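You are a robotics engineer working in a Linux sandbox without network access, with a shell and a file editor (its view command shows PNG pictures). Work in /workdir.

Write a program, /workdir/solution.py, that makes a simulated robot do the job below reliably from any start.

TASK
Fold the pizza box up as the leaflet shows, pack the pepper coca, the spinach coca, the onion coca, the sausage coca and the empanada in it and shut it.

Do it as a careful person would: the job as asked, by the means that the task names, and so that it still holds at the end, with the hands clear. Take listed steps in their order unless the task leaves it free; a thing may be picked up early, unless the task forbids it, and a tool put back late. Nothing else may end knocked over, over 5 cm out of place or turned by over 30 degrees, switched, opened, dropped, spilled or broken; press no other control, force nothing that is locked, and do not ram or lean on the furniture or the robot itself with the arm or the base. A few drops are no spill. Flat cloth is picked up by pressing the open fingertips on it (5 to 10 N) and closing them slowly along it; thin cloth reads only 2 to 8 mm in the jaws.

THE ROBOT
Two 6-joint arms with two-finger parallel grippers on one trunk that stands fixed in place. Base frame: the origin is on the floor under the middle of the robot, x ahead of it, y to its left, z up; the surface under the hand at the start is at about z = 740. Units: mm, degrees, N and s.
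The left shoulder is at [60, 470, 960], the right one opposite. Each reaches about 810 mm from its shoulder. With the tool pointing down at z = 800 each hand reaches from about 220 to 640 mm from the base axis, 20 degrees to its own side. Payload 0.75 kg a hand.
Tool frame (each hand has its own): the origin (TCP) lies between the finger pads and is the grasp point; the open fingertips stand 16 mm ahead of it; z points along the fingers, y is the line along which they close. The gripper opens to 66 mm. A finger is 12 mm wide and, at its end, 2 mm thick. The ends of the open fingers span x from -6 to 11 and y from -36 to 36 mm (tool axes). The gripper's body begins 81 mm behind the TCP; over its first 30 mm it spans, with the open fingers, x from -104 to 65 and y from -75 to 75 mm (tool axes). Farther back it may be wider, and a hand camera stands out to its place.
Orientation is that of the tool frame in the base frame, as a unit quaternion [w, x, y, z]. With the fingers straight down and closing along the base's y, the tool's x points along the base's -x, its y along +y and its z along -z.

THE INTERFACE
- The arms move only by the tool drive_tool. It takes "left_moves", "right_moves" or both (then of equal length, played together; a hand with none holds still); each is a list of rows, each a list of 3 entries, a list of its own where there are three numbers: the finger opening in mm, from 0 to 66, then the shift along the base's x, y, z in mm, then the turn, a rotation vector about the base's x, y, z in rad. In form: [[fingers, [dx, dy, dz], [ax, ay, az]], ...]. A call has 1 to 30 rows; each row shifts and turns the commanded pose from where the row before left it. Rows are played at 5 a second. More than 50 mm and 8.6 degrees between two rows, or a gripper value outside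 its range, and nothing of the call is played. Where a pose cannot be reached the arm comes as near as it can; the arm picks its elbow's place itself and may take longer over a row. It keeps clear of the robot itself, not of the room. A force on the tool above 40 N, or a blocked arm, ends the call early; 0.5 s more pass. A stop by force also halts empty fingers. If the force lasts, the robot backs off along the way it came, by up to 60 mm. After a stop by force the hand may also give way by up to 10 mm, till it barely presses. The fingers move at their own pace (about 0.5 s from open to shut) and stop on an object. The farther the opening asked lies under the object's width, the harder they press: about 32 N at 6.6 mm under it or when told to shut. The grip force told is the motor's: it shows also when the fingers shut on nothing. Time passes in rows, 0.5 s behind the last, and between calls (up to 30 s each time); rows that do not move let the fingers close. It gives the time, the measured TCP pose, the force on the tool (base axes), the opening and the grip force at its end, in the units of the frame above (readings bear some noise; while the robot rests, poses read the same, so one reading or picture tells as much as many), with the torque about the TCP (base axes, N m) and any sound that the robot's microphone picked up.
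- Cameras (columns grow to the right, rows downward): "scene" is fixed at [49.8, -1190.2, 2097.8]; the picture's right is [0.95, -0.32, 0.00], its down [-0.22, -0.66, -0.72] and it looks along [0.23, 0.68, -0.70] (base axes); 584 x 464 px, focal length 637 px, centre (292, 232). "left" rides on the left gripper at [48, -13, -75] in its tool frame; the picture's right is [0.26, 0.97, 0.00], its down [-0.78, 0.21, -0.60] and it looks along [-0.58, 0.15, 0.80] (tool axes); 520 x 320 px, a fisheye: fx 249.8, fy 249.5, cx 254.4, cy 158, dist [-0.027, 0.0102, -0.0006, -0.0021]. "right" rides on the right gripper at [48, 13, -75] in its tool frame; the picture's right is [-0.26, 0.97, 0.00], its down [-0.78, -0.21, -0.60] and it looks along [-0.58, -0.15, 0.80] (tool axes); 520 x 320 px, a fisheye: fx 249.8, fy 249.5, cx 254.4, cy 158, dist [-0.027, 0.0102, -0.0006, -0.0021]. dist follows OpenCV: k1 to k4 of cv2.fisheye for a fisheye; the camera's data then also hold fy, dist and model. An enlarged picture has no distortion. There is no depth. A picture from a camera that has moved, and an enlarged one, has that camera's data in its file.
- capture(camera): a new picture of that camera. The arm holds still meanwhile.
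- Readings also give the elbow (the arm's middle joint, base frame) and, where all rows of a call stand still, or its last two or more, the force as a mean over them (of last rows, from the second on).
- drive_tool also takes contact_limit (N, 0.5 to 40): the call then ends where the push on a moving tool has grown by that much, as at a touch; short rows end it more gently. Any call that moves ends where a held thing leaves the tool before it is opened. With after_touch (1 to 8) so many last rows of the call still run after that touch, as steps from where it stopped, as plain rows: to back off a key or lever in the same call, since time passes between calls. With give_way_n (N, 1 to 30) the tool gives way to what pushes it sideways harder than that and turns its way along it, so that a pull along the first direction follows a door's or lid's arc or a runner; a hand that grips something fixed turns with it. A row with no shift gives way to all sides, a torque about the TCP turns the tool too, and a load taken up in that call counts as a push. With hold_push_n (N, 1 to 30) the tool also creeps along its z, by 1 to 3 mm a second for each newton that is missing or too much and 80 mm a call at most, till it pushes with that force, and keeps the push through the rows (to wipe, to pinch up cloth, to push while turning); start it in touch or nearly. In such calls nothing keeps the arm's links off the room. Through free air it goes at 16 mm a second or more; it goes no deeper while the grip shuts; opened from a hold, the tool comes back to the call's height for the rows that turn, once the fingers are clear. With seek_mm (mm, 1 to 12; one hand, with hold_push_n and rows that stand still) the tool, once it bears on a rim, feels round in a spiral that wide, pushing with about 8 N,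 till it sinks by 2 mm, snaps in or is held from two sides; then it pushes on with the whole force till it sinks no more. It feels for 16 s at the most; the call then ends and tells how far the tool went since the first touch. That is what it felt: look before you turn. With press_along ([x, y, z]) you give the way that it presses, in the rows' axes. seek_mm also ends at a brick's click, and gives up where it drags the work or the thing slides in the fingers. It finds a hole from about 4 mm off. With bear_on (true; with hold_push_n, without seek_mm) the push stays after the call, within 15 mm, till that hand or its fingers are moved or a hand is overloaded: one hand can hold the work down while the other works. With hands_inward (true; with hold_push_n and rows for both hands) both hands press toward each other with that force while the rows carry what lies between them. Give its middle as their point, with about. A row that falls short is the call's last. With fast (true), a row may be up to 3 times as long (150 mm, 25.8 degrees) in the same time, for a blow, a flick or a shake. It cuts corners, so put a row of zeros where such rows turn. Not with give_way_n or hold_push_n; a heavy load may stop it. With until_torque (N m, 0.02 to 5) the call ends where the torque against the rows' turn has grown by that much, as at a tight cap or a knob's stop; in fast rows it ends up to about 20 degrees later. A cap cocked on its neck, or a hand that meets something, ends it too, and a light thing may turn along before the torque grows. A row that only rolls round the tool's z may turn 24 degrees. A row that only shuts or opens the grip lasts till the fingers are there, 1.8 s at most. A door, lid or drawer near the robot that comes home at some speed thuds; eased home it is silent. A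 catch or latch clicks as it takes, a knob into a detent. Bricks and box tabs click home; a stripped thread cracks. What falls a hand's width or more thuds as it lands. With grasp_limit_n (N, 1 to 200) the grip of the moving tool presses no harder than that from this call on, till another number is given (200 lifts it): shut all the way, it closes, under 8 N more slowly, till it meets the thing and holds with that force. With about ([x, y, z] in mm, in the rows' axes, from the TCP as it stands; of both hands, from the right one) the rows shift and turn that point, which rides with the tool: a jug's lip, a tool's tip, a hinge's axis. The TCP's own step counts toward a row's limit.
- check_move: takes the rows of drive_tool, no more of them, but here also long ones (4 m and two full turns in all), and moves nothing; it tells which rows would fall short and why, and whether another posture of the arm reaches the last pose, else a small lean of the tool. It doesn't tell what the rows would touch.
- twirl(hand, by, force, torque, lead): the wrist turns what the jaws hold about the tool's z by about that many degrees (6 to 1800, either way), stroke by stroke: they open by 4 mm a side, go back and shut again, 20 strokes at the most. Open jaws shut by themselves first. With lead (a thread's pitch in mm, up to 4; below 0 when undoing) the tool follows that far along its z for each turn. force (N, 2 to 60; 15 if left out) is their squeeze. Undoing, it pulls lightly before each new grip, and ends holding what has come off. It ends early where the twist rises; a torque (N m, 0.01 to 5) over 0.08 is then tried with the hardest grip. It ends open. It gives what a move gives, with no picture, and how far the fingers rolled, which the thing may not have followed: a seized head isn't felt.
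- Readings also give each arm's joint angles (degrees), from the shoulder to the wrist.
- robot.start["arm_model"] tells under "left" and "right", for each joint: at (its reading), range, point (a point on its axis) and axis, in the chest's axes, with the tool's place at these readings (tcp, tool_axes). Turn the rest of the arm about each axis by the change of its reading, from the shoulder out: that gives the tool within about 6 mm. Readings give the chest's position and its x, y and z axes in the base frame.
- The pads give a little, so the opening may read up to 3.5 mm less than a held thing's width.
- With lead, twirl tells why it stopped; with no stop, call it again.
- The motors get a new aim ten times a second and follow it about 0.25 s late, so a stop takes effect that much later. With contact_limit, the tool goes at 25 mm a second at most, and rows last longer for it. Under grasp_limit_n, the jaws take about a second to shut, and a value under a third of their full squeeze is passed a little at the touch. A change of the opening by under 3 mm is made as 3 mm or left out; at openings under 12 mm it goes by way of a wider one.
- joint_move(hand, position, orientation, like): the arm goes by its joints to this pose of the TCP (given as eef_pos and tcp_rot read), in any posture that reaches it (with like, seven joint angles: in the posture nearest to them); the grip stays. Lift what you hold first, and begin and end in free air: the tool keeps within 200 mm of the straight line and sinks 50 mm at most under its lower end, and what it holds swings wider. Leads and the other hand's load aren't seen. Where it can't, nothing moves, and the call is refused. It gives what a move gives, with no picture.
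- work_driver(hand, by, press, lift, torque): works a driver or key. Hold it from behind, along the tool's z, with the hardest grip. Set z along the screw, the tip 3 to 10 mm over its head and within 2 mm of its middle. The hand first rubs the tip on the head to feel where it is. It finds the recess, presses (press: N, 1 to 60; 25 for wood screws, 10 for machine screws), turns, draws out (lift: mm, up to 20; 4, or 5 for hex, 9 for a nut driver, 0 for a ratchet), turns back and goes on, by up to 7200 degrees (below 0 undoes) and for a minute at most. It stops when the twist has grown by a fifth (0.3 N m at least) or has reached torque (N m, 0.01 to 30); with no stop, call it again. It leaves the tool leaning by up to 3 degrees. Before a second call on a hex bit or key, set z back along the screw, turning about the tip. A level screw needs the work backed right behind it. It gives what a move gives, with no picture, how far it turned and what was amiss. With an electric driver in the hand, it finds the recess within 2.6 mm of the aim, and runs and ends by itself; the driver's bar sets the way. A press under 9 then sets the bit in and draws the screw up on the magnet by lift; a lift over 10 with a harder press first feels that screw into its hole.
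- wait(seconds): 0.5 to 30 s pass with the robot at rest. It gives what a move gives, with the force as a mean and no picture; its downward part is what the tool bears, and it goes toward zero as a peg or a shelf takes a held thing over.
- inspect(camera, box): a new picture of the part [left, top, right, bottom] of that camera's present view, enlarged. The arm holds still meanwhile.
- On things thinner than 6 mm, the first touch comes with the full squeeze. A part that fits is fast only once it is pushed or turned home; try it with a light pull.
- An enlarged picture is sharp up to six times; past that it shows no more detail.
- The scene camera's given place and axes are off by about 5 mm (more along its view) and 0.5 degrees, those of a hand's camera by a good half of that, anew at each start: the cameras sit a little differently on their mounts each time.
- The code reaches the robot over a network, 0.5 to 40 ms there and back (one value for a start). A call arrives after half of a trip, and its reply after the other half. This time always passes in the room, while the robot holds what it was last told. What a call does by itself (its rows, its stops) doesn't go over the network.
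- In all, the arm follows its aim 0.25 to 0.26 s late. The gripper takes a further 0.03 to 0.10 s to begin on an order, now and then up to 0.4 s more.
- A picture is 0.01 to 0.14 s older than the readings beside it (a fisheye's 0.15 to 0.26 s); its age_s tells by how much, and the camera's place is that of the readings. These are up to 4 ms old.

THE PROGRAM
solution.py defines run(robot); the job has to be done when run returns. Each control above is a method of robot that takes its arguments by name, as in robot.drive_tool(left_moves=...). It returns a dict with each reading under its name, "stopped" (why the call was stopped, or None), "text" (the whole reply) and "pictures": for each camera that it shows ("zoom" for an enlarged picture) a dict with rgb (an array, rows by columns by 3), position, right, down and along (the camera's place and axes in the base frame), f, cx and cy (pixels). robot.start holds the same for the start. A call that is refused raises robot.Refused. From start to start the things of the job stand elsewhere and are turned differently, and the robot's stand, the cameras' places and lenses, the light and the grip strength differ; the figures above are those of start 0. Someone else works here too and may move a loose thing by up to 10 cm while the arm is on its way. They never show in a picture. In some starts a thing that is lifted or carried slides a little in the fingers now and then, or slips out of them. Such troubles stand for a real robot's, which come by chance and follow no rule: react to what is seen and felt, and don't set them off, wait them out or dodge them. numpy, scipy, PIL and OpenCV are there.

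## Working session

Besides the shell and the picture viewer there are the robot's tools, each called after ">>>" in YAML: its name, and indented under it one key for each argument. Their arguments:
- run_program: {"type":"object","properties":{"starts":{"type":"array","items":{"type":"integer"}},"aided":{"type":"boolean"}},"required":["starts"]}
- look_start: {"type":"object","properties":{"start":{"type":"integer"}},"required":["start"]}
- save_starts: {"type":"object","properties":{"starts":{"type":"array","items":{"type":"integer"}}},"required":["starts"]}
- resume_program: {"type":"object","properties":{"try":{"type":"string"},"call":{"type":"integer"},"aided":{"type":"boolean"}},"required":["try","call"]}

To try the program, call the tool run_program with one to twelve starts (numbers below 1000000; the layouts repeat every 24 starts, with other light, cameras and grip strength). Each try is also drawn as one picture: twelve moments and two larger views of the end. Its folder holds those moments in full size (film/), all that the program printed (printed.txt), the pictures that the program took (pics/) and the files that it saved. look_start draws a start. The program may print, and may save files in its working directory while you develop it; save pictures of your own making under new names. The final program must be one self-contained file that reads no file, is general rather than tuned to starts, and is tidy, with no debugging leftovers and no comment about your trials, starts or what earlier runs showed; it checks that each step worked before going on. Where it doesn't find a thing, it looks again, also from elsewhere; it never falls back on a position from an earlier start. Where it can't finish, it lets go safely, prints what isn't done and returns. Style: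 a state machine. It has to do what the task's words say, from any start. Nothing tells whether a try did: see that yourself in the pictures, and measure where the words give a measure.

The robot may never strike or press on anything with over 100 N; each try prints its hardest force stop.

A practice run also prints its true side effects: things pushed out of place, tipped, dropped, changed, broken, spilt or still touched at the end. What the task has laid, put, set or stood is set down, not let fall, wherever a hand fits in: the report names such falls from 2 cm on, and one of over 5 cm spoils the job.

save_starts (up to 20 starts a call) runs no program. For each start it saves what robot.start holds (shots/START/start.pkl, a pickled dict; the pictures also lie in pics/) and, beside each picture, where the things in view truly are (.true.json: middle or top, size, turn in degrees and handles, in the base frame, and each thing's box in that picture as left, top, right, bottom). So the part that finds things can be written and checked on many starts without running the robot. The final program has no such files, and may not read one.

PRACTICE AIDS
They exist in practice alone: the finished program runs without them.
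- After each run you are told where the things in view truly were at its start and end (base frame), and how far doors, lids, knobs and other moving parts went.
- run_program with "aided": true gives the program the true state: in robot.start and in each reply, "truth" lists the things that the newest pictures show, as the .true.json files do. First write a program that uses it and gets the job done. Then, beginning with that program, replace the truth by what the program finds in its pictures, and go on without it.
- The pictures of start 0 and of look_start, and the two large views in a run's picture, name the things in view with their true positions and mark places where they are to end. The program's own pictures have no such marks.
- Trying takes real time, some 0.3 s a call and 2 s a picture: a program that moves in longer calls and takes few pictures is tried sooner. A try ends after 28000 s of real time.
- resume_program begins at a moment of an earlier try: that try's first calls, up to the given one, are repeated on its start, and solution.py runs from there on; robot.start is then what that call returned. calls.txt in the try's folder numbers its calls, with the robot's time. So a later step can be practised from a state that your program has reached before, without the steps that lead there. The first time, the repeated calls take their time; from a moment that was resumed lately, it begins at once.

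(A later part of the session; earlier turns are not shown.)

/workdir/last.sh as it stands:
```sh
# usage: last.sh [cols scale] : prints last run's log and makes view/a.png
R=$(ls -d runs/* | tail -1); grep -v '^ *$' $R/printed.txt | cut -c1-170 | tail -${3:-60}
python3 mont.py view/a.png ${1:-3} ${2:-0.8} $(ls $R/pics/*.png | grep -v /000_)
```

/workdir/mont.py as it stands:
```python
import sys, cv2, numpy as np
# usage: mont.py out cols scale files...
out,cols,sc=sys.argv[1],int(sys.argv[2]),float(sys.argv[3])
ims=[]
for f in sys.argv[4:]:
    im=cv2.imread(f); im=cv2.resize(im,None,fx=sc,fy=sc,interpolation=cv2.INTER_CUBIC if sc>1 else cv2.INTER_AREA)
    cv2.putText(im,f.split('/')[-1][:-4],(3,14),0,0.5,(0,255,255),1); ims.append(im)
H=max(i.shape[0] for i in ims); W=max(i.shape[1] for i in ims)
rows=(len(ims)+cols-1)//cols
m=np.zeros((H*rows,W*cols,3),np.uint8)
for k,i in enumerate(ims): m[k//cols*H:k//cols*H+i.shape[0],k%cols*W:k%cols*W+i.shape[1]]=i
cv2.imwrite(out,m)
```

```bash
cd /workdir; bash last.sh 4 0.7 | head -28
```

```text
3 press right tip[-1.  47.3  4.3] F[ 1.   1.5 26.7] box 369 -34 741 176  
10 touch 1.9 tip[   0.4 -212.7    1.9] F[-3.2  0.1 -4. ] box 369 -34 741 176  
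12  tip[  -3.  -204.4    1.9] F[ 6.9 -8.2 10.1] box 369 -34 741 176  
13 push tip[  -3.  -195.8    2.4] F[  4.1 -17.2   5.9] box 369 -35 741 175  
15 up tip[  -3.1 -195.8    2.8] F[ -0.8 -14.9  -3.3] box 369 -35 741 175  FW=0
16 up tip[  -3.  -195.6    3.8] F[ -2.4 -13.3  -6.1] box 369 -35 741 175  FW=1
17 up tip[  -3.1 -195.     9.1] F[ -2.6 -13.5  -4.7] box 369 -35 741 175  IW=2 WT=2 FW=2
18 up tip[  16.9 -168.4   20.6] F[ 1.1  1.3 -4.5] box 370 -35 741 175  
20 back tip[  -0.6 -213.7   20.6] F[-4.9  3.5 -4.3] box 370 -35 741 175  
24  tip[  -3.  -205.7    1.7] F[ 7.3 -9.8 12.6] box 370 -35 741 175  
!! 25 left stopped in row 2 (right hand): the force on the tool passed its limit  []
```

```bash
cd /workdir; ls; cat dev/lib1.py
```

```text
dev
last.sh
mont.py
pics
runs
shots
solution.py
start0
view
import numpy as np, cv2
from scipy.spatial.transform import Rotation as Rot
np.set_printoptions(precision=1, suppress=True, linewidth=200)
def rv(v): return cv2.Rodrigues(np.asarray(v,float))[0]
def logR(R): return Rot.from_matrix(R).as_rotvec()
def unit(v): v=np.asarray(v,float); return v/np.linalg.norm(v)
def rad(a): return np.radians(a)
DOWN=np.diag([-1.,1,-1]); Z=np.array([0,0,1.])
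def frame(z,y):
    z=unit(z); y=np.asarray(y,float); y=unit(y-z*(y@z)); return np.c_[np.cross(y,z),y,z]
def lean(d,a): return unit(d)*np.sin(rad(a))-Z*np.cos(rad(a))
SH={'left':np.array([60,470,960.]),'right':np.array([60,-470,960.])}
def outward(h,P): d=np.array(P)-SH[h]; d[2]=0; return unit(d)
def natural(h,P,a):
    d=outward(h,P); return frame(lean(d,a),np.cross(Z,d))
def tipto(P,R,y=0.,x=0.): return np.asarray(P,float)-R@np.array([x,y,16.])
FRIC=rad(np.array([.1,.68,.3,.2,.28,.2])); STIFF=np.degrees(np.array([.9,5,4,.2,1.3,.18]))*1000
class Kin:
    def __init__(s,m,chest=(0,0,960.)):
        k=[0,1,3,4,5,6]
        s.at=np.array(m['at'])[k]; s.rng=np.array(m['range'])[k]; s.pt=np.array(m['point'])[k]+chest
        s.ax=np.array([unit(m['axis'][i]) for i in k]); s.p0=np.array(m['tcp'])+chest
        u,_,vt=np.linalg.svd(np.array(m['tool_axes']).T); s.R0=u@vt
    def fk(s,q):
        R=np.eye(3); t=np.zeros(3); P=[];A=[]
        for i in range(6):
            P.append(R@s.pt[i]+t); A.append(R@s.ax[i])
            Ri=rv(s.ax[i]*rad(q[i]-s.at[i]))
            t=t+R@(s.pt[i]-Ri@s.pt[i]); R=R@Ri
        p=R@s.p0+t; A=np.array(A)
        return p,R@s.R0,np.r_[np.cross(A,p-np.array(P)).T,A.T]
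    def ik(s,p,R,q0,it=40):
        q=np.array(q0,float); Wt=np.array([1,1,1,200,200,200.])
        for _ in range(it):
            pp,RR,J=s.fk(q)
            e=np.r_[p-pp,cv2.Rodrigues(R@RR.T)[0].ravel()]*Wt
            if np.linalg.norm(e)<0.05: break
            Jw=J*Wt[:,None]
            d=np.degrees(Jw.T@np.linalg.solve(Jw@Jw.T+100*np.eye(6),e))
            d*=min(1,15/max(abs(d).max(),1e-9)); q=np.clip(q+d,s.rng[:,0],s.rng[:,1])
        return q,np.linalg.norm(e),J
def diff(a,b): return np.r_[a[0]-b[0],logR(a[1]@b[1].T)]
def plus(a,d): return a[0]+d[:3],rv(d[3:])@a[1]
class Arm:
    def __init__(s,g,h,model):
        s.g=g; s.h=h; s.kin=Kin(model); s.cmd=s.pose(); s.des=s.pose(); s.lag=np.zeros(6); s.bias=np.zeros(6); s.force=np.zeros(3)
        w=g.r[h+'_width']; s.w=66. if w>60 else (0. if w<2 else w)
    def pose(s):
        r=s.g.r; q=r[s.h+'_tcp_rot']; return np.array(r[s.h+'_eef_pos'],float), Rot.from_quat([q[1],q[2],q[3],q[0]]).as_matrix()
    def q(s): return np.array(s.g.r[s.h+'_joint angles'])[[0,1,3,4,5,6]]
    def F(s): return np.array(s.g.r[s.h+'_contact_force'])
    def plan(s,way,step,turn):
        "way: dicts/tuples (p,R,w,force); returns list of (row,state)"
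        des=s.des; cmd=s.cmd; lag=s.lag.copy(); w=s.w; F=s.force; out=[]
        q,_,J=s.kin.ik(*des,s.q())
        for wp in way:
            wp=list(wp)+[None]*(4-len(wp))
            tgt=(des[0] if wp[0] is None else np.array(wp[0],float), des[1] if wp[1] is None else wp[1]); w=w if wp[2] is None else wp[2]
            F1=F if wp[3] is None else np.array(wp[3],float)
            d=diff(tgt,des); n=max(1,int(np.ceil(max(np.linalg.norm(d[:3])/step,np.degrees(np.linalg.norm(d[3:]))/turn,np.linalg.norm(F1-F)/5))))
            for i in range(1,n+1):
                x=plus(des,d*i/n); q1,_,J=s.kin.ik(*x,q,8); Fi=F+(F1-F)*i/n
                lag=np.clip(lag+(q1-q)/0.06,-1,1); q=q1
                tau=J.T@np.r_[Fi,np.cross(x[1][:,2]*16,Fi)]
                c=plus(x,s.bias+J@(FRIC*lag+tau/STIFF)); dd=diff(c,cmd)
                m=int(np.ceil(max(np.linalg.norm(dd[:3])/49,np.degrees(np.linalg.norm(dd[3:]))/8.5,1e-6)))
                for k in range(m):
                    cmd=plus(cmd,dd/m); out.append(([float(w),(dd[:3]/m).tolist(),(dd[3:]/m).tolist()],(cmd,x,lag,w,Fi)))
            des=tgt; F=F1
        return out
    def learn(s):
        m=s.pose(); J=s.kin.fk(s.q())[2]
        s.bias=diff(s.cmd,m)-J@(FRIC*s.lag); s.des=m
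LOG=[]; PICS=[]
def done():
    import pickle; pickle.dump((LOG,PICS),open('log.pkl','wb')); print(' '*1600)
class Abort(Exception): pass
def run(robot):
    try: main(Rig(robot),robot)
    except Abort: pass
    done()
class Rig:
    strict=True
    def __init__(s,robot):
        s.robot=robot; s.r=robot.start; s.T={}; s.n=0; s.note(s.r)
        if 'arm_model' in s.r: model=s.r['arm_model']; s.scene=s.r['pictures']['scene']
        else:
            import pickle; st=pickle.load(open(f'/workdir/shots/{START}/start.pkl','rb')); model=st['arm_model']; s.scene=st['pictures']['scene']
        s.a={h:Arm(s,h,model[h]) for h in SH}; s.L=s.a['left']; s.R=s.a['right']
    def note(s,r):
        if 'left_eef_pos' in r: s.r=r
        for t in r.get('truth',[]) or []: s.T[t['name'].replace('pizza box ','')]=t
        s.fresh={t['name'].replace('pizza box ','') for t in r.get('truth',[]) or []}
        return r
    def go(s,left=None,right=None,step=30,turn=6,free=False,**kw):
        pl={h:s.a[h].plan(w,step,turn) for h,w in (('left',left),('right',right)) if w}
        n=max(map(len,pl.values()))
        for h,v in pl.items(): v+=[([v[-1][0][0],[0,0,0],[0,0,0]],v[-1][1])]*(n-len(v))
        for i in range(0,n,30):
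            r=s.note(s.robot.drive_tool(**{h+'_moves':[x[0] for x in v[i:i+30]] for h,v in pl.items()},**kw)); s.n+=1
            bad=False
            for h,v in pl.items():
                a=s.a[h]; a.cmd,a.des,a.lag,a.w,a.force=v[i:i+30][-1][1]
                short=[r[k] for k in r if k.startswith(h+' hand out')]
                if r['stopped'] or short: a.cmd=a.pose(); a.des=a.pose(); a.force=np.zeros(3); bad=True; print('!!',s.n,h,r['stopped'] and r['stopped'][:70],short)
            snd=[l for l in r['text'].split('\n') if 'sound' in l or 'click' in l or 'heard' in l]
            if snd: print('SOUND',s.n,snd)
            LOG.append(({k:v for k,v in r.items() if k not in('pictures','truth')},{h:s.a[h].cmd for h in SH}))
            if bad and s.strict: raise Abort()
            if bad: return False
        s.err={h:diff(s.a[h].pose(),s.a[h].des) for h in pl}
        if free:
            for h in pl: s.a[h].learn()
        return True
    def mv(s,h,*way,**kw): return s.go(**{h:list(way)},**kw)
    def ang(s,tag=''):
        short=lambda n:''.join(w[0] for w in n.split()).upper()
        b=s.T['pizza box']
        print(s.n,tag,'box',*map(int,b['centre']),int(b['yaw']),b['tilt'] or '',' '.join(f"{short(n)}={t['now']:.0f}" for n,t in s.T.items() if 'now' in t and abs(t['now'])>0.4 and n in s.fresh))
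    def cap(s,cam):
        s.n+=1; p=s.note(s.robot.capture(camera=cam))['pictures'][cam]; PICS.append((cam,p,{k:v for k,v in s.r.items() if k not in('pictures','truth')},dict(s.T),None)); return p
    def zoom(s,p,size=300):
        c=s.scene; X=np.array(p)-c['position']; z=X@c['along']; x=c['f']*(X@c['right'])/z+c['cx']; y=c['f']*(X@c['down'])/z+c['cy']; r=c['f']*size/z/2
        s.n+=1
        return s.note(s.robot.inspect(camera='scene',box=[int(max(0,x-r)),int(max(0,y-r*.8)),int(min(584,x+r)),int(min(464,y+r*.8))]))['pictures']['zoom']
    def box(s):
        b=s.T['pizza box']; s.C=np.r_[b['centre'][:2],740.]; s.B=rv(Z*rad(b['yaw'])); s.U,s.V=s.B[:,0],s.B[:,1]
    def W(s,u,v,z): return s.C+s.B@np.array([u,v,z],float)
    def tip(s,h,y=0):
        p,R=s.a[h].pose(); return s.B.T@(p+R@[0,y,16]-s.C)
    def st(s,h,y=0,tag=''): s.ang(f"{tag} tip{s.tip(h,y)} F{s.B.T@s.a[h].F()}")
def press(g,h,P,R,y=0,force=10,w=None,hover=60):
    T=tipto(P,R,y)
    g.mv(h,(T+Z*hover,R,w),(T+Z*25,),free=True); g.mv(h,(T+Z*8,),step=8,free=True)
    g.mv(h,(T-Z*3,),(None,None,None,-Z*force),step=4)
    g.st(h,y,'press '+h)
def release(g,h,up=80):
    a=g.a[h]; g.mv(h,(None,None,None,[0,0,0]),(a.des[0]+Z*up,),free=True)

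def chisel(d,a,D405):
    R=frame(lean(d,a),d)
    if R[:,0]@D405>0: R=frame(lean(d,a),-np.asarray(d))
    return R,-np.sign(R[2,1])
X=np.array([1.,0,0])
def touch(g,h,P,R,y=0,w=None,hover=50):
    "lowers the tip onto the surface at P; returns the read height minus the true one"
    T=tipto(P,R,y); a=g.a[h]
    g.mv(h,(T+Z*hover,R,w),(T+Z*22,),free=True); g.mv(h,(T+Z*10,),step=6,free=True)
    for z in range(6,-14,-3):
        g.mv(h,(T+Z*z,),step=3)
        if g.err[h][2]>2.5: break
    dz=a.pose()[0][2]-T[2]
    a.lag=a.lag*0; g.mv(h,(T+Z*dz,))
    g.st(h,y,f'touch {dz:.1f}')
    return dz
```

```bash
cd /workdir; cat dev/e7.py; cat dev/fake.py; cat dev/geom.py; cat last.sh; ls runs
```

```text
def main(g,robot):
    g.box(); U,V,W=g.U,g.V,g.W
    P=W(0,50,3); press(g,'right',P,natural('right',P,15),force=22,w=0); g.box()
    h='left'; a=g.a[h]
    R,s=chisel(V,35,X); y=s*27
    for u0,v0,Ns in ((0,-200,(8,8,14)),(-128,-146,(8,8))):
      dz=None
      for N in Ns:
        if dz is None: dz=touch(g,h,W(u0,v0-12,0),R,y,w=50)
        else: g.mv(h,(tipto(W(u0,v0-14,dz+15),R,y),None,None,[0,0,0]),(tipto(W(u0,v0-14,dz+5),R,y),),free=True,step=10); g.mv(h,(tipto(W(u0,v0-12,dz),R,y),),step=3)
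        g.cap(h)
        g.mv(h,(tipto(W(u0,v0+4,dz),R,y),None,None,-Z*1.5),step=4); g.st(h,y)
        g.mv(h,(None,None,None,V*N-Z*1)); g.st(h,y,'push')
        g.cap(h)
        p=a.pose()[0]; a.force=a.force*1
        v1=g.tip(h,y)[1]
        for z in (3,6,10,16):
            g.mv(h,(tipto(W(u0,max(v0+4,v1),dz+z),R,y),None,None,V*N+Z*1),step=3); g.st(h,y,'up')
        g.cap(h)
        g.mv(h,(None,None,None,[0,0,0]),(tipto(W(u0,v0-14,dz+20),R,y),),free=True); g.st(h,y,'back')
    g.zoom(W(0,-100,30),400); g.ang()
import sys,pickle,json
st=int(sys.argv[1]); src=sys.argv[2] if len(sys.argv)>2 else 'solution.py'
G={}; exec(open('/workdir/dev/lib1.py').read(),G); exec(open('/workdir/dev/geom.py').read(),G); globals().update(G)
class Fake:
    class Refused(Exception): pass
    def __init__(s,st):
        s.start=pickle.load(open(f'/workdir/shots/{st}/start.pkl','rb')); T={}
        for c in ['scene','left','right']:
            for t in json.load(open(f'/workdir/shots/{st}/pics/000_{c}.true.json'))['things']: T[t['name']]=t
        s.start['truth']=list(T.values()); s.k={h:Kin(s.start['arm_model'][h]) for h in SH}; s.q={h:s.k[h].at.copy() for h in SH}
        s.c={h:s.k[h].fk(s.q[h])[:2] for h in SH}; s.w={h:66 for h in SH}; s.n=0
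    def reply(s):
        r={'stopped':None,'text':'','truth':s.start['truth'],'pictures':{c:s.start['pictures']['scene'] for c in ('left','right','scene','zoom')}}
        for h in SH:
            p,R,_=s.k[h].fk(s.q[h]); q=Rot.from_matrix(R).as_quat()
            r.update({h+'_eef_pos':p,h+'_tcp_rot':q[[3,0,1,2]],h+'_contact_force':[0,0,0],h+'_width':s.w[h],h+'_joint angles':np.insert(s.q[h],2,0)})
        return r
    def drive_tool(s,left_moves=None,right_moves=None,**kw):
        s.n+=1; mv={h:m for h,m in (('left',left_moves),('right',right_moves)) if m}; W={}
        def warn(k,v): W[k]=min(W.get(k,1e9),round(float(v)))
        for i in range(len(next(iter(mv.values())))):
            for h,m in mv.items():
                s.w[h]=m[i][0]; s.c[h]=plus(s.c[h],np.r_[m[i][1],m[i][2]]); q,e,_=s.k[h].ik(*s.c[h],s.q[h],60); s.q[h]=q
                if e>1: warn(h+' reach',-e)
                if abs(q[4])<12: warn(h+' singular',abs(q[4]))
                if q[2]<22: warn(h+' elbow',q[2])
                if max(abs(q[3]),abs(q[5]))>168: warn(h+' roll',175-max(abs(q[3]),abs(q[5])))
            C={h:armcloud(h,s.k[h],s.q[h],s.w[h]) for h in SH}
            d=gap(C['left'],C['right'])
            if d<35: warn('arms',d)
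            for h in mv:
                d=platform_gap(C[h])
                if d<12: warn(h+' platform',d)
                z=C[h][240:,2].min()-740
                if z<15: warn(h+' body height',z)
        if W: print('   WARN',s.n,W)
        return s.reply()
    def capture(s,**k): s.n+=1; return s.reply()
    inspect=capture; wait=capture
if __name__=='__main__':
    S={'START':st}; exec(open(src).read(),S); S['done']=lambda:0
    S['Rig'].ang=lambda *a:0; S['FRIC']*=0; S['STIFF']*=1e6
    S['run'](Fake(st))
from scipy.spatial import cKDTree
def _box(x,y,z,s=12):
    ax=[np.linspace(a,b,max(2,int((b-a)/s)+2)) for a,b in (x,y,z)]
    G=np.stack(np.meshgrid(*ax),-1).reshape(-1,3)
    m=np.zeros(len(G),bool)
    for i,(a,b) in enumerate((x,y,z)): m|=(G[:,i]==a)|(G[:,i]==b)
    return G[m]
def fingers(w):
    P=[]
    for sg in (1,-1):
        for d in np.linspace(0,97,14):
            t=min(d,60); xa,xb=-4-t*.36,8+t*.36; yi=w/2+max(0,d-25)*.1; yo=w/2+2+t*.37
            for x in np.linspace(xa,xb,3 if d<30 else 5): P+=[[x,sg*yi,16-d],[x,sg*yo,16-d]]
    return np.array(P)
BODY={h:np.r_[_box((-22,22),(-75,75),(-111,-81)),_box((-33,33),(-30,30),(-111,-81)),_box((36,62),(s*13-12,s*13+12),(-88,-63)),_box((-104,-40),(-21,21),(-150,-95)),_box((-35,28),(-22,22),(-215,-111))] for h,s in (('left',-1),('right',1))}
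def armcloud(h,kin,q,w):
    p,R,J=kin.fk(q); P=np.r_[fingers(w),BODY[h]]@R.T+p
    Rr=np.eye(3); t=np.zeros(3)
    for i in range(2):
        Ri=rv(kin.ax[i]*rad(q[i]-kin.at[i])); t=t+Rr@(kin.pt[i]-Ri@kin.pt[i]); Rr=Rr@Ri
    el=Rr@kin.pt[2]+t; wr=p-R[:,2]*200; d=unit(wr-el); a=unit(np.cross(d,Z)); b=np.cross(a,d)
    ring=np.array([a*np.cos(t)+b*np.sin(t) for t in np.arange(8)*np.pi/4])*32
    return np.r_[P,(np.linspace(el,wr+d*15,14)[:,None]+ring).reshape(-1,3)]
def platform_gap(P):
    return np.sqrt(np.maximum(P[:,0]-170,0)**2+np.maximum(np.maximum(P[:,2]-833,770-P[:,2]),0)**2).min()
def gap(A,B): return cKDTree(A).query(B)[0].min()
# usage: last.sh [cols scale] : prints last run's log and makes view/a.png
R=$(ls -d runs/* | tail -1); grep -v '^ *$' $R/printed.txt | cut -c1-170 | tail -${3:-60}
python3 mont.py view/a.png ${1:-3} ${2:-0.8} $(ls $R/pics/*.png | grep -v /000_)
003_start1
004_start1
005_start6
006_start21
007_start1
008_start1
009_start1
010_start21
010_start3
011_start3
012_start12
013_start3
014_start3
015_start3
```

View /workdir/start0/pics/000_scene.png

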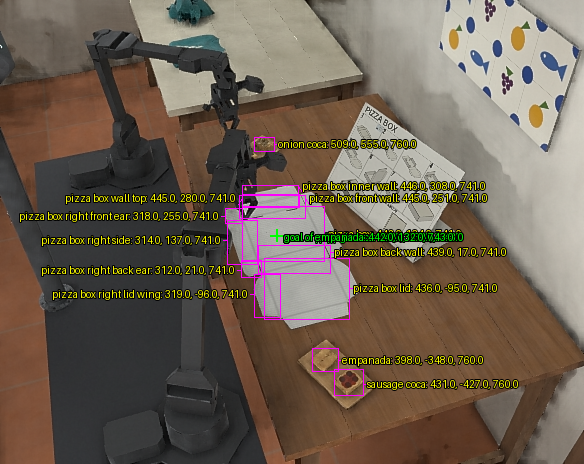

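```bash
cd /workdir; ls runs/003_start1 runs/003_start1/pics runs/015_start3 runs/015_start3/pics; python3 -c "
import json
d=json.load(open('shots/3/pics/000_scene.true.json'))
for t in d['things']: print(t)
"
```

```text
runs/003_start1:
calls.txt
film
film.png
pics
printed.txt
solution.py

runs/003_start1/pics:
000_left.json
000_left.png
000_right.json
000_right.png
000_scene.json
000_scene.png
001_zoom.json
001_zoom.png
002_zoom.json
002_zoom.png
003_zoom.json
003_zoom.png
004_zoom.json
004_zoom.png
005_zoom.json
005_zoom.png

runs/015_start3:
calls.txt
film
film.png
log.pkl
pics
printed.txt
solution.py

runs/015_start3/pics:
000_left.json
000_left.png
000_right.json
000_right.png
000_scene.json
000_scene.png
013_left.json
013_left.png
016_left.json
016_left.png
022_left.json
022_left.png
027_left.json
027_left.png
{'name': 'pizza box', 'centre': [367.0, -36.0, 741.0], 'size': [203.0, 183.0, 3.0], 'yaw': 176.0, 'tilt': 0, 'foot_top_z': [740.0, 743.0], 'box': [215, 204, 326, 271]}
{'name': 'pepper coca', 'centre': [501.0, 427.0, 760.0], 'size': [56.0, 46.0, 20.0], 'yaw': 127.0, 'tilt': 0, 'foot_top_z': [750.0, 770.0], 'box': [234, 128, 256, 142]}
{'name': 'pizza box inside', 'top': [367.0, -38.0, 743.0], 'size': [176.0, 146.0], 'yaw': 176.0}
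{'name': 'spinach coca', 'centre': [438.0, 370.0, 760.0], 'size': [56.0, 46.0, 20.0], 'yaw': 126.0, 'tilt': 0, 'foot_top_z': [750.0, 770.0], 'box': [220, 140, 244, 154]}
{'name': 'onion coca', 'centre': [375.0, 312.0, 760.0], 'size': [56.0, 46.0, 20.0], 'yaw': 136.0, 'tilt': 0, 'foot_top_z': [750.0, 770.0], 'box': [206, 153, 231, 168]}
{'name': 'sausage coca', 'centre': [334.0, -503.0, 760.0], 'size': [56.0, 46.0, 20.0], 'yaw': -132.0, 'tilt': 0, 'foot_top_z': [750.0, 770.0], 'box': [355, 374, 388, 413]}
{'name': 'empanada', 'centre': [397.0, -560.0, 760.0], 'size': [56.0, 46.0, 20.0], 'yaw': -129.0, 'tilt': 0, 'foot_top_z': [750.0, 770.0], 'box': [411, 387, 442, 425]}
{'name': 'pizza box inner wall', 'centre': [381.0, 138.0, 741.0], 'handles': [[382.0, 155.0, 741.0]], 'moves': 'turns', 'axis': [1.0, -0.08, 0.0], 'pivot': [379.0, 112.0, 741.0], 'now': -0.0, 'shut_open': [90.0, 0.0], 'box': [206, 184, 284, 209]}
{'name': 'pizza box wall top', 'centre': [379.0, 109.0, 741.0], 'moves': 'turns', 'axis': [1.0, -0.08, 0.0], 'pivot': [378.0, 106.0, 741.0], 'now': -0.0, 'shut_open': [90.0, 0.0], 'box': [209, 193, 285, 211]}
{'name': 'pizza box front wall', 'centre': [376.0, 80.0, 741.0], 'moves': 'turns', 'axis': [1.0, -0.08, 0.0], 'pivot': [374.0, 55.0, 741.0], 'now': -0.0, 'shut_open': [90.0, 0.0], 'box': [208, 194, 294, 223]}
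{'name': 'pizza box left front ear', 'centre': [503.0, 71.0, 741.0], 'handles': [[495.0, 94.0, 741.0]], 'moves': 'turns', 'axis': [1.0, -0.08, 0.0], 'pivot': [501.0, 42.0, 741.0], 'now': -0.0, 'shut_open': [90.0, 0.0], 'box': [287, 190, 313, 205]}
{'name': 'pizza box right front ear', 'centre': [250.0, 90.0, 741.0], 'handles': [[256.0, 113.0, 741.0]], 'moves': 'turns', 'axis': [1.0, -0.08, 0.0], 'pivot': [247.0, 61.0, 741.0], 'now': -0.0, 'shut_open': [90.0, 0.0], 'box': [192, 210, 213, 228]}
{'name': 'pizza box left side', 'centre': [494.0, -46.0, 741.0], 'moves': 'turns', 'axis': [-0.08, -1.0, 0.0], 'pivot': [468.0, -44.0, 741.0], 'now': 0.0, 'shut_open': [90.0, 0.0], 'box': [295, 200, 346, 247]}
{'name': 'pizza box back wall', 'centre': [358.0, -153.0, 741.0], 'moves': 'turns', 'axis': [-1.0, 0.08, 0.0], 'pivot': [360.0, -128.0, 741.0], 'now': -0.0, 'shut_open': [90.0, 0.0], 'box': [238, 247, 336, 287]}
{'name': 'pizza box lid', 'centre': [350.0, -265.0, 741.0], 'moves': 'turns', 'axis': [-1.0, 0.08, 0.0], 'pivot': [356.0, -179.0, 741.0], 'now': 0.0, 'shut_open': [90.0, 0.0], 'box': [247, 262, 375, 349]}
{'name': 'pizza box right side', 'centre': [240.0, -27.0, 741.0], 'moves': 'turns', 'axis': [0.08, 1.0, 0.0], 'pivot': [266.0, -29.0, 741.0], 'now': 0.0, 'shut_open': [90.0, 0.0], 'box': [193, 223, 237, 276]}
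```

View /workdir/runs/003_start1/pics/001_zoom.png

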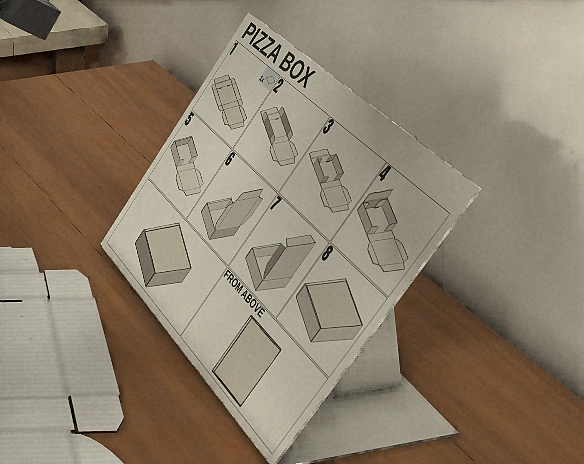

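```bash
cd /workdir; cat runs/015_start3/printed.txt | grep -v '^ *$' | cut -c1-170; cat runs/014_start3/printed.txt | grep -v '^ *$' | cut -c1-170; python3 mont.py view/a.png 2 1.0 runs/015_start3/pics/0[12]*.png
```

```text
3 press right tip[-1.  47.3  4.3] F[ 1.   1.5 26.7] box 369 -34 741 176  
10 touch 1.9 tip[   0.4 -212.7    1.9] F[-3.2  0.1 -4. ] box 369 -34 741 176  
12  tip[  -3.  -204.4    1.9] F[ 6.9 -8.2 10.1] box 369 -34 741 176  
13 push tip[  -3.  -195.8    2.4] F[  4.1 -17.2   5.9] box 369 -35 741 175  
15 up tip[  -3.1 -195.8    2.8] F[ -0.8 -14.9  -3.3] box 369 -35 741 175  FW=0
16 up tip[  -3.  -195.6    3.8] F[ -2.4 -13.3  -6.1] box 369 -35 741 175  FW=1
17 up tip[  -3.1 -195.     9.1] F[ -2.6 -13.5  -4.7] box 369 -35 741 175  IW=2 WT=2 FW=2
18 up tip[  16.9 -168.4   20.6] F[ 1.1  1.3 -4.5] box 370 -35 741 175  
20 back tip[  -0.6 -213.7   20.6] F[-4.9  3.5 -4.3] box 370 -35 741 175  
24  tip[  -3.  -205.7    1.7] F[ 7.3 -9.8 12.6] box 370 -35 741 175  
!! 25 left stopped in row 2 (right hand): the force on the tool passed its limit  []
3 press right tip[-1.  47.3  4.4] F[ 3.2  3.4 23.6] box 369 -34 741 176  
6 press left tip[   2.  -213.3    2.5] F[ 16.4 -12.5  23.4] box 369 -34 741 176  
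7  box 369 -34 741 176  
8  tip[  -4.3 -209.1    2.4] F[ 7.7 -7.1  7.3] box 369 -34 741 176  
9 push tip[  -6.7 -205.7    2.8] F[  8.3 -15.1  17.7] box 369 -34 741 176  
10 push tip[  -5.3 -195.9    2.8] F[  3.6 -11.4   8. ] box 369 -34 741 176  
11 push tip[  -6.5 -194.9    3.2] F[  3.3 -16.7   7.3] box 369 -35 741 175  
13 up tip[  -6.6 -194.7    3.1] F[ -4.5 -10.4  -3.2] box 369 -35 741 175  
14 up tip[  -6.2 -195.1    4.1] F[-5.9 -8.3 -4.5] box 369 -35 741 175  FW=0
15 up tip[  -5.  -195.1    4.5] F[-6.  -9.3 -5.1] box 369 -35 741 175  FW=1
16 up tip[  -4.7 -194.8    7.2] F[-5.5 -9.2 -5.1] box 369 -35 741 175  IW=1 WT=1 FW=2
17 up tip[  14.6 -171.7   13.2] F[-2.6  3.5 -4.1] box 369 -35 741 175  IW=1 WT=1
18 up tip[  14.5 -170.6   16.7] F[-2.6  2.5 -4.3] box 369 -35 741 175  IW=1 WT=1
19 up tip[  14.2 -170.2   20.7] F[-2.9  1.6 -4.6] box 369 -35 741 175  IW=1 WT=1
22 in tip[   4.  -182.7   19.1] F[-0.3  0.5 -3.2] box 369 -35 741 175  IW=1 WT=1
23 in tip[   2.2 -170.8   19.6] F[ 3.4 -2.1  2.4] box 369 -35 741 175  IW=1 WT=1
24 in tip[   1.8 -156.6   19.5] F[ 4.4 -2.9  2.6] box 369 -35 741 175  IW=1 WT=1
25 in tip[   3.3 -141.    19.3] F[ 3.9 -2.4  2.4] box 369 -35 741 175  IW=1 WT=1
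26 in tip[   2.5 -126.6   18.9] F[ 3.6 -3.9  0.8] box 369 -35 741 175  IW=1 WT=1
27 in tip[   3.1 -112.5   18.3] F[ 3.9 -3.5  2.2] box 369 -35 741 175  IW=1 WT=1
28 in tip[  2.4 -97.6  18.7] F[ 3.7 -3.9  1.9] box 369 -35 741 175  IW=1 WT=1
29 in tip[  3.1 -82.9  17.2] F[ 4.5 -4.1  2.8] box 369 -35 741 175  IW=1 WT=1
32 out tip[  -0.2 -101.    15.7] F[-4.1  4.6 -4.2] box 369 -35 741 175  IW=1 WT=1
33 out tip[  -1.2 -130.8   17.1] F[-4.4  3.5 -4.6] box 369 -35 741 175  IW=1 WT=1
34 out tip[  -1.7 -201.8   19.8] F[-4.4  3.1 -4.3] box 369 -35 741 175  IW=1 WT=1
34  box 369 -35 741 175  IW=1 WT=1
36  box 369 -35 741 175  IW=1 WT=1
```

View /workdir/view/a.png

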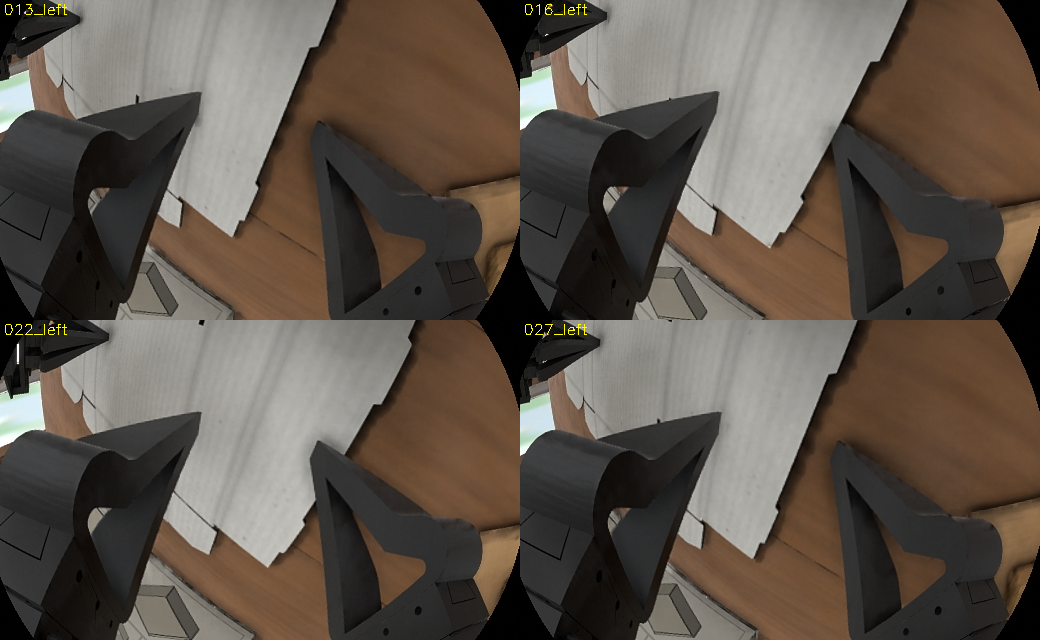

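```bash
cd /workdir; python3 mont.py view/a.png 4 0.6 $(ls runs/010_start21/pics/*.png | grep -v /000_ | head -16); python3 mont.py view/b.png 6 0.42 $(for i in 0 1 2 3 4 5 6 7 8 9 10 11 12 13 14 15 16 17 18 19 20 21 22 23; do echo shots/$i/pics/000_right.png; done); cat mont.py; cat runs/010_start21/pics/000_left.json; cat runs/010_start21/solution.py | tail -30
```

```text
import sys, cv2, numpy as np
# usage: mont.py out cols scale files...
out,cols,sc=sys.argv[1],int(sys.argv[2]),float(sys.argv[3])
ims=[]
for f in sys.argv[4:]:
    im=cv2.imread(f); im=cv2.resize(im,None,fx=sc,fy=sc,interpolation=cv2.INTER_CUBIC if sc>1 else cv2.INTER_AREA)
    cv2.putText(im,f.split('/')[-1][:-4],(3,14),0,0.5,(0,255,255),1); ims.append(im)
H=max(i.shape[0] for i in ims); W=max(i.shape[1] for i in ims)
rows=(len(ims)+cols-1)//cols
m=np.zeros((H*rows,W*cols,3),np.uint8)
for k,i in enumerate(ims): m[k//cols*H:k//cols*H+i.shape[0],k%cols*W:k%cols*W+i.shape[1]]=i
cv2.imwrite(out,m)
{"position": [267.0, 147.5, 1136.4], "right": [-0.2524, 0.9675, 0.0133], "down": [0.781, 0.1956, 0.5932], "along": [0.5713, 0.1601, -0.8051], "f": 249.8, "cx": 254.4, "cy": 158.0, "fy": 249.5, "dist": [-0.027, 0.0102, -0.0006, -0.0021], "model": "fisheye", "age_s": 0.197}        if f>force: break
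        g.mv(h,(g.cmd[h][0]-Z*min(5,1+(force-f)/2),))
    print('press',h,g.B.T@(g.pose(h)[0]-T),'F',g.F(h),g.r['stopped'] or '',[g.r[k] for k in g.r if 'reach' in k])
def run(robot):
    g=Rig(robot); g.scene=robot.start['pictures']['scene']; g.box(); U,V,W=g.U,g.V,g.W
    rng=np.random.default_rng(1)
    K={h:Kin(robot.start['arm_model'][h]) for h in SH}
    park={'left':np.array([330,420,950.]),'right':np.array([330,-420,950.])}
    g.go(left=[(park['left'],DOWN)],right=[(park['right'],DOWN)])
    for h in SH:
        sg=1 if h=='left' else -1
        n=0
        while n<22:
            p=np.array([rng.uniform(300,520),sg*rng.uniform(-80,200),rng.uniform(815,930)])
            R=rv(np.r_[rng.normal(0,.3,2),0])@natural(h,p,rng.uniform(0,40))@rv(Z*rng.uniform(-1.5,1.5))
            q,e=K[h].ik(p,R,g.q(h))
            if e>1 or q[2]<25 or abs(q[5])>150 or R[2,2]>-0.6 or (p-R[:,2]*200)[0]<230: continue
            g.mv(h,(p,R),(None,),(None,)); g.cap(h); n+=1
        g.mv(h,(park[h],DOWN))
    # stiffness: lean on the table beside the blank
    for h in SH:
        P=np.array([300,(450 if h=='left' else -300),740.]) if 0 else W(0,0,3)
        R=natural(h,P,30); press(g,h,P,R,force=22,w=0)
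        c=g.cmd[h][0]
        for d in ([8,0,0],[-8,0,0],[0,4,0],[0,-4,0]):
            g.mv(h,(c+d,R),(None,),(None,),(None,))
        for a in ([.05,0,0],[-.05,0,0],[0,.05,0],[0,-.05,0],[0,0,.08],[0,0,-.08]):
            g.mv(h,(c,rv(a)@R),(None,),(None,),(None,))
        g.mv(h,(c+Z*120,R),(park[h],DOWN))
    done()
```

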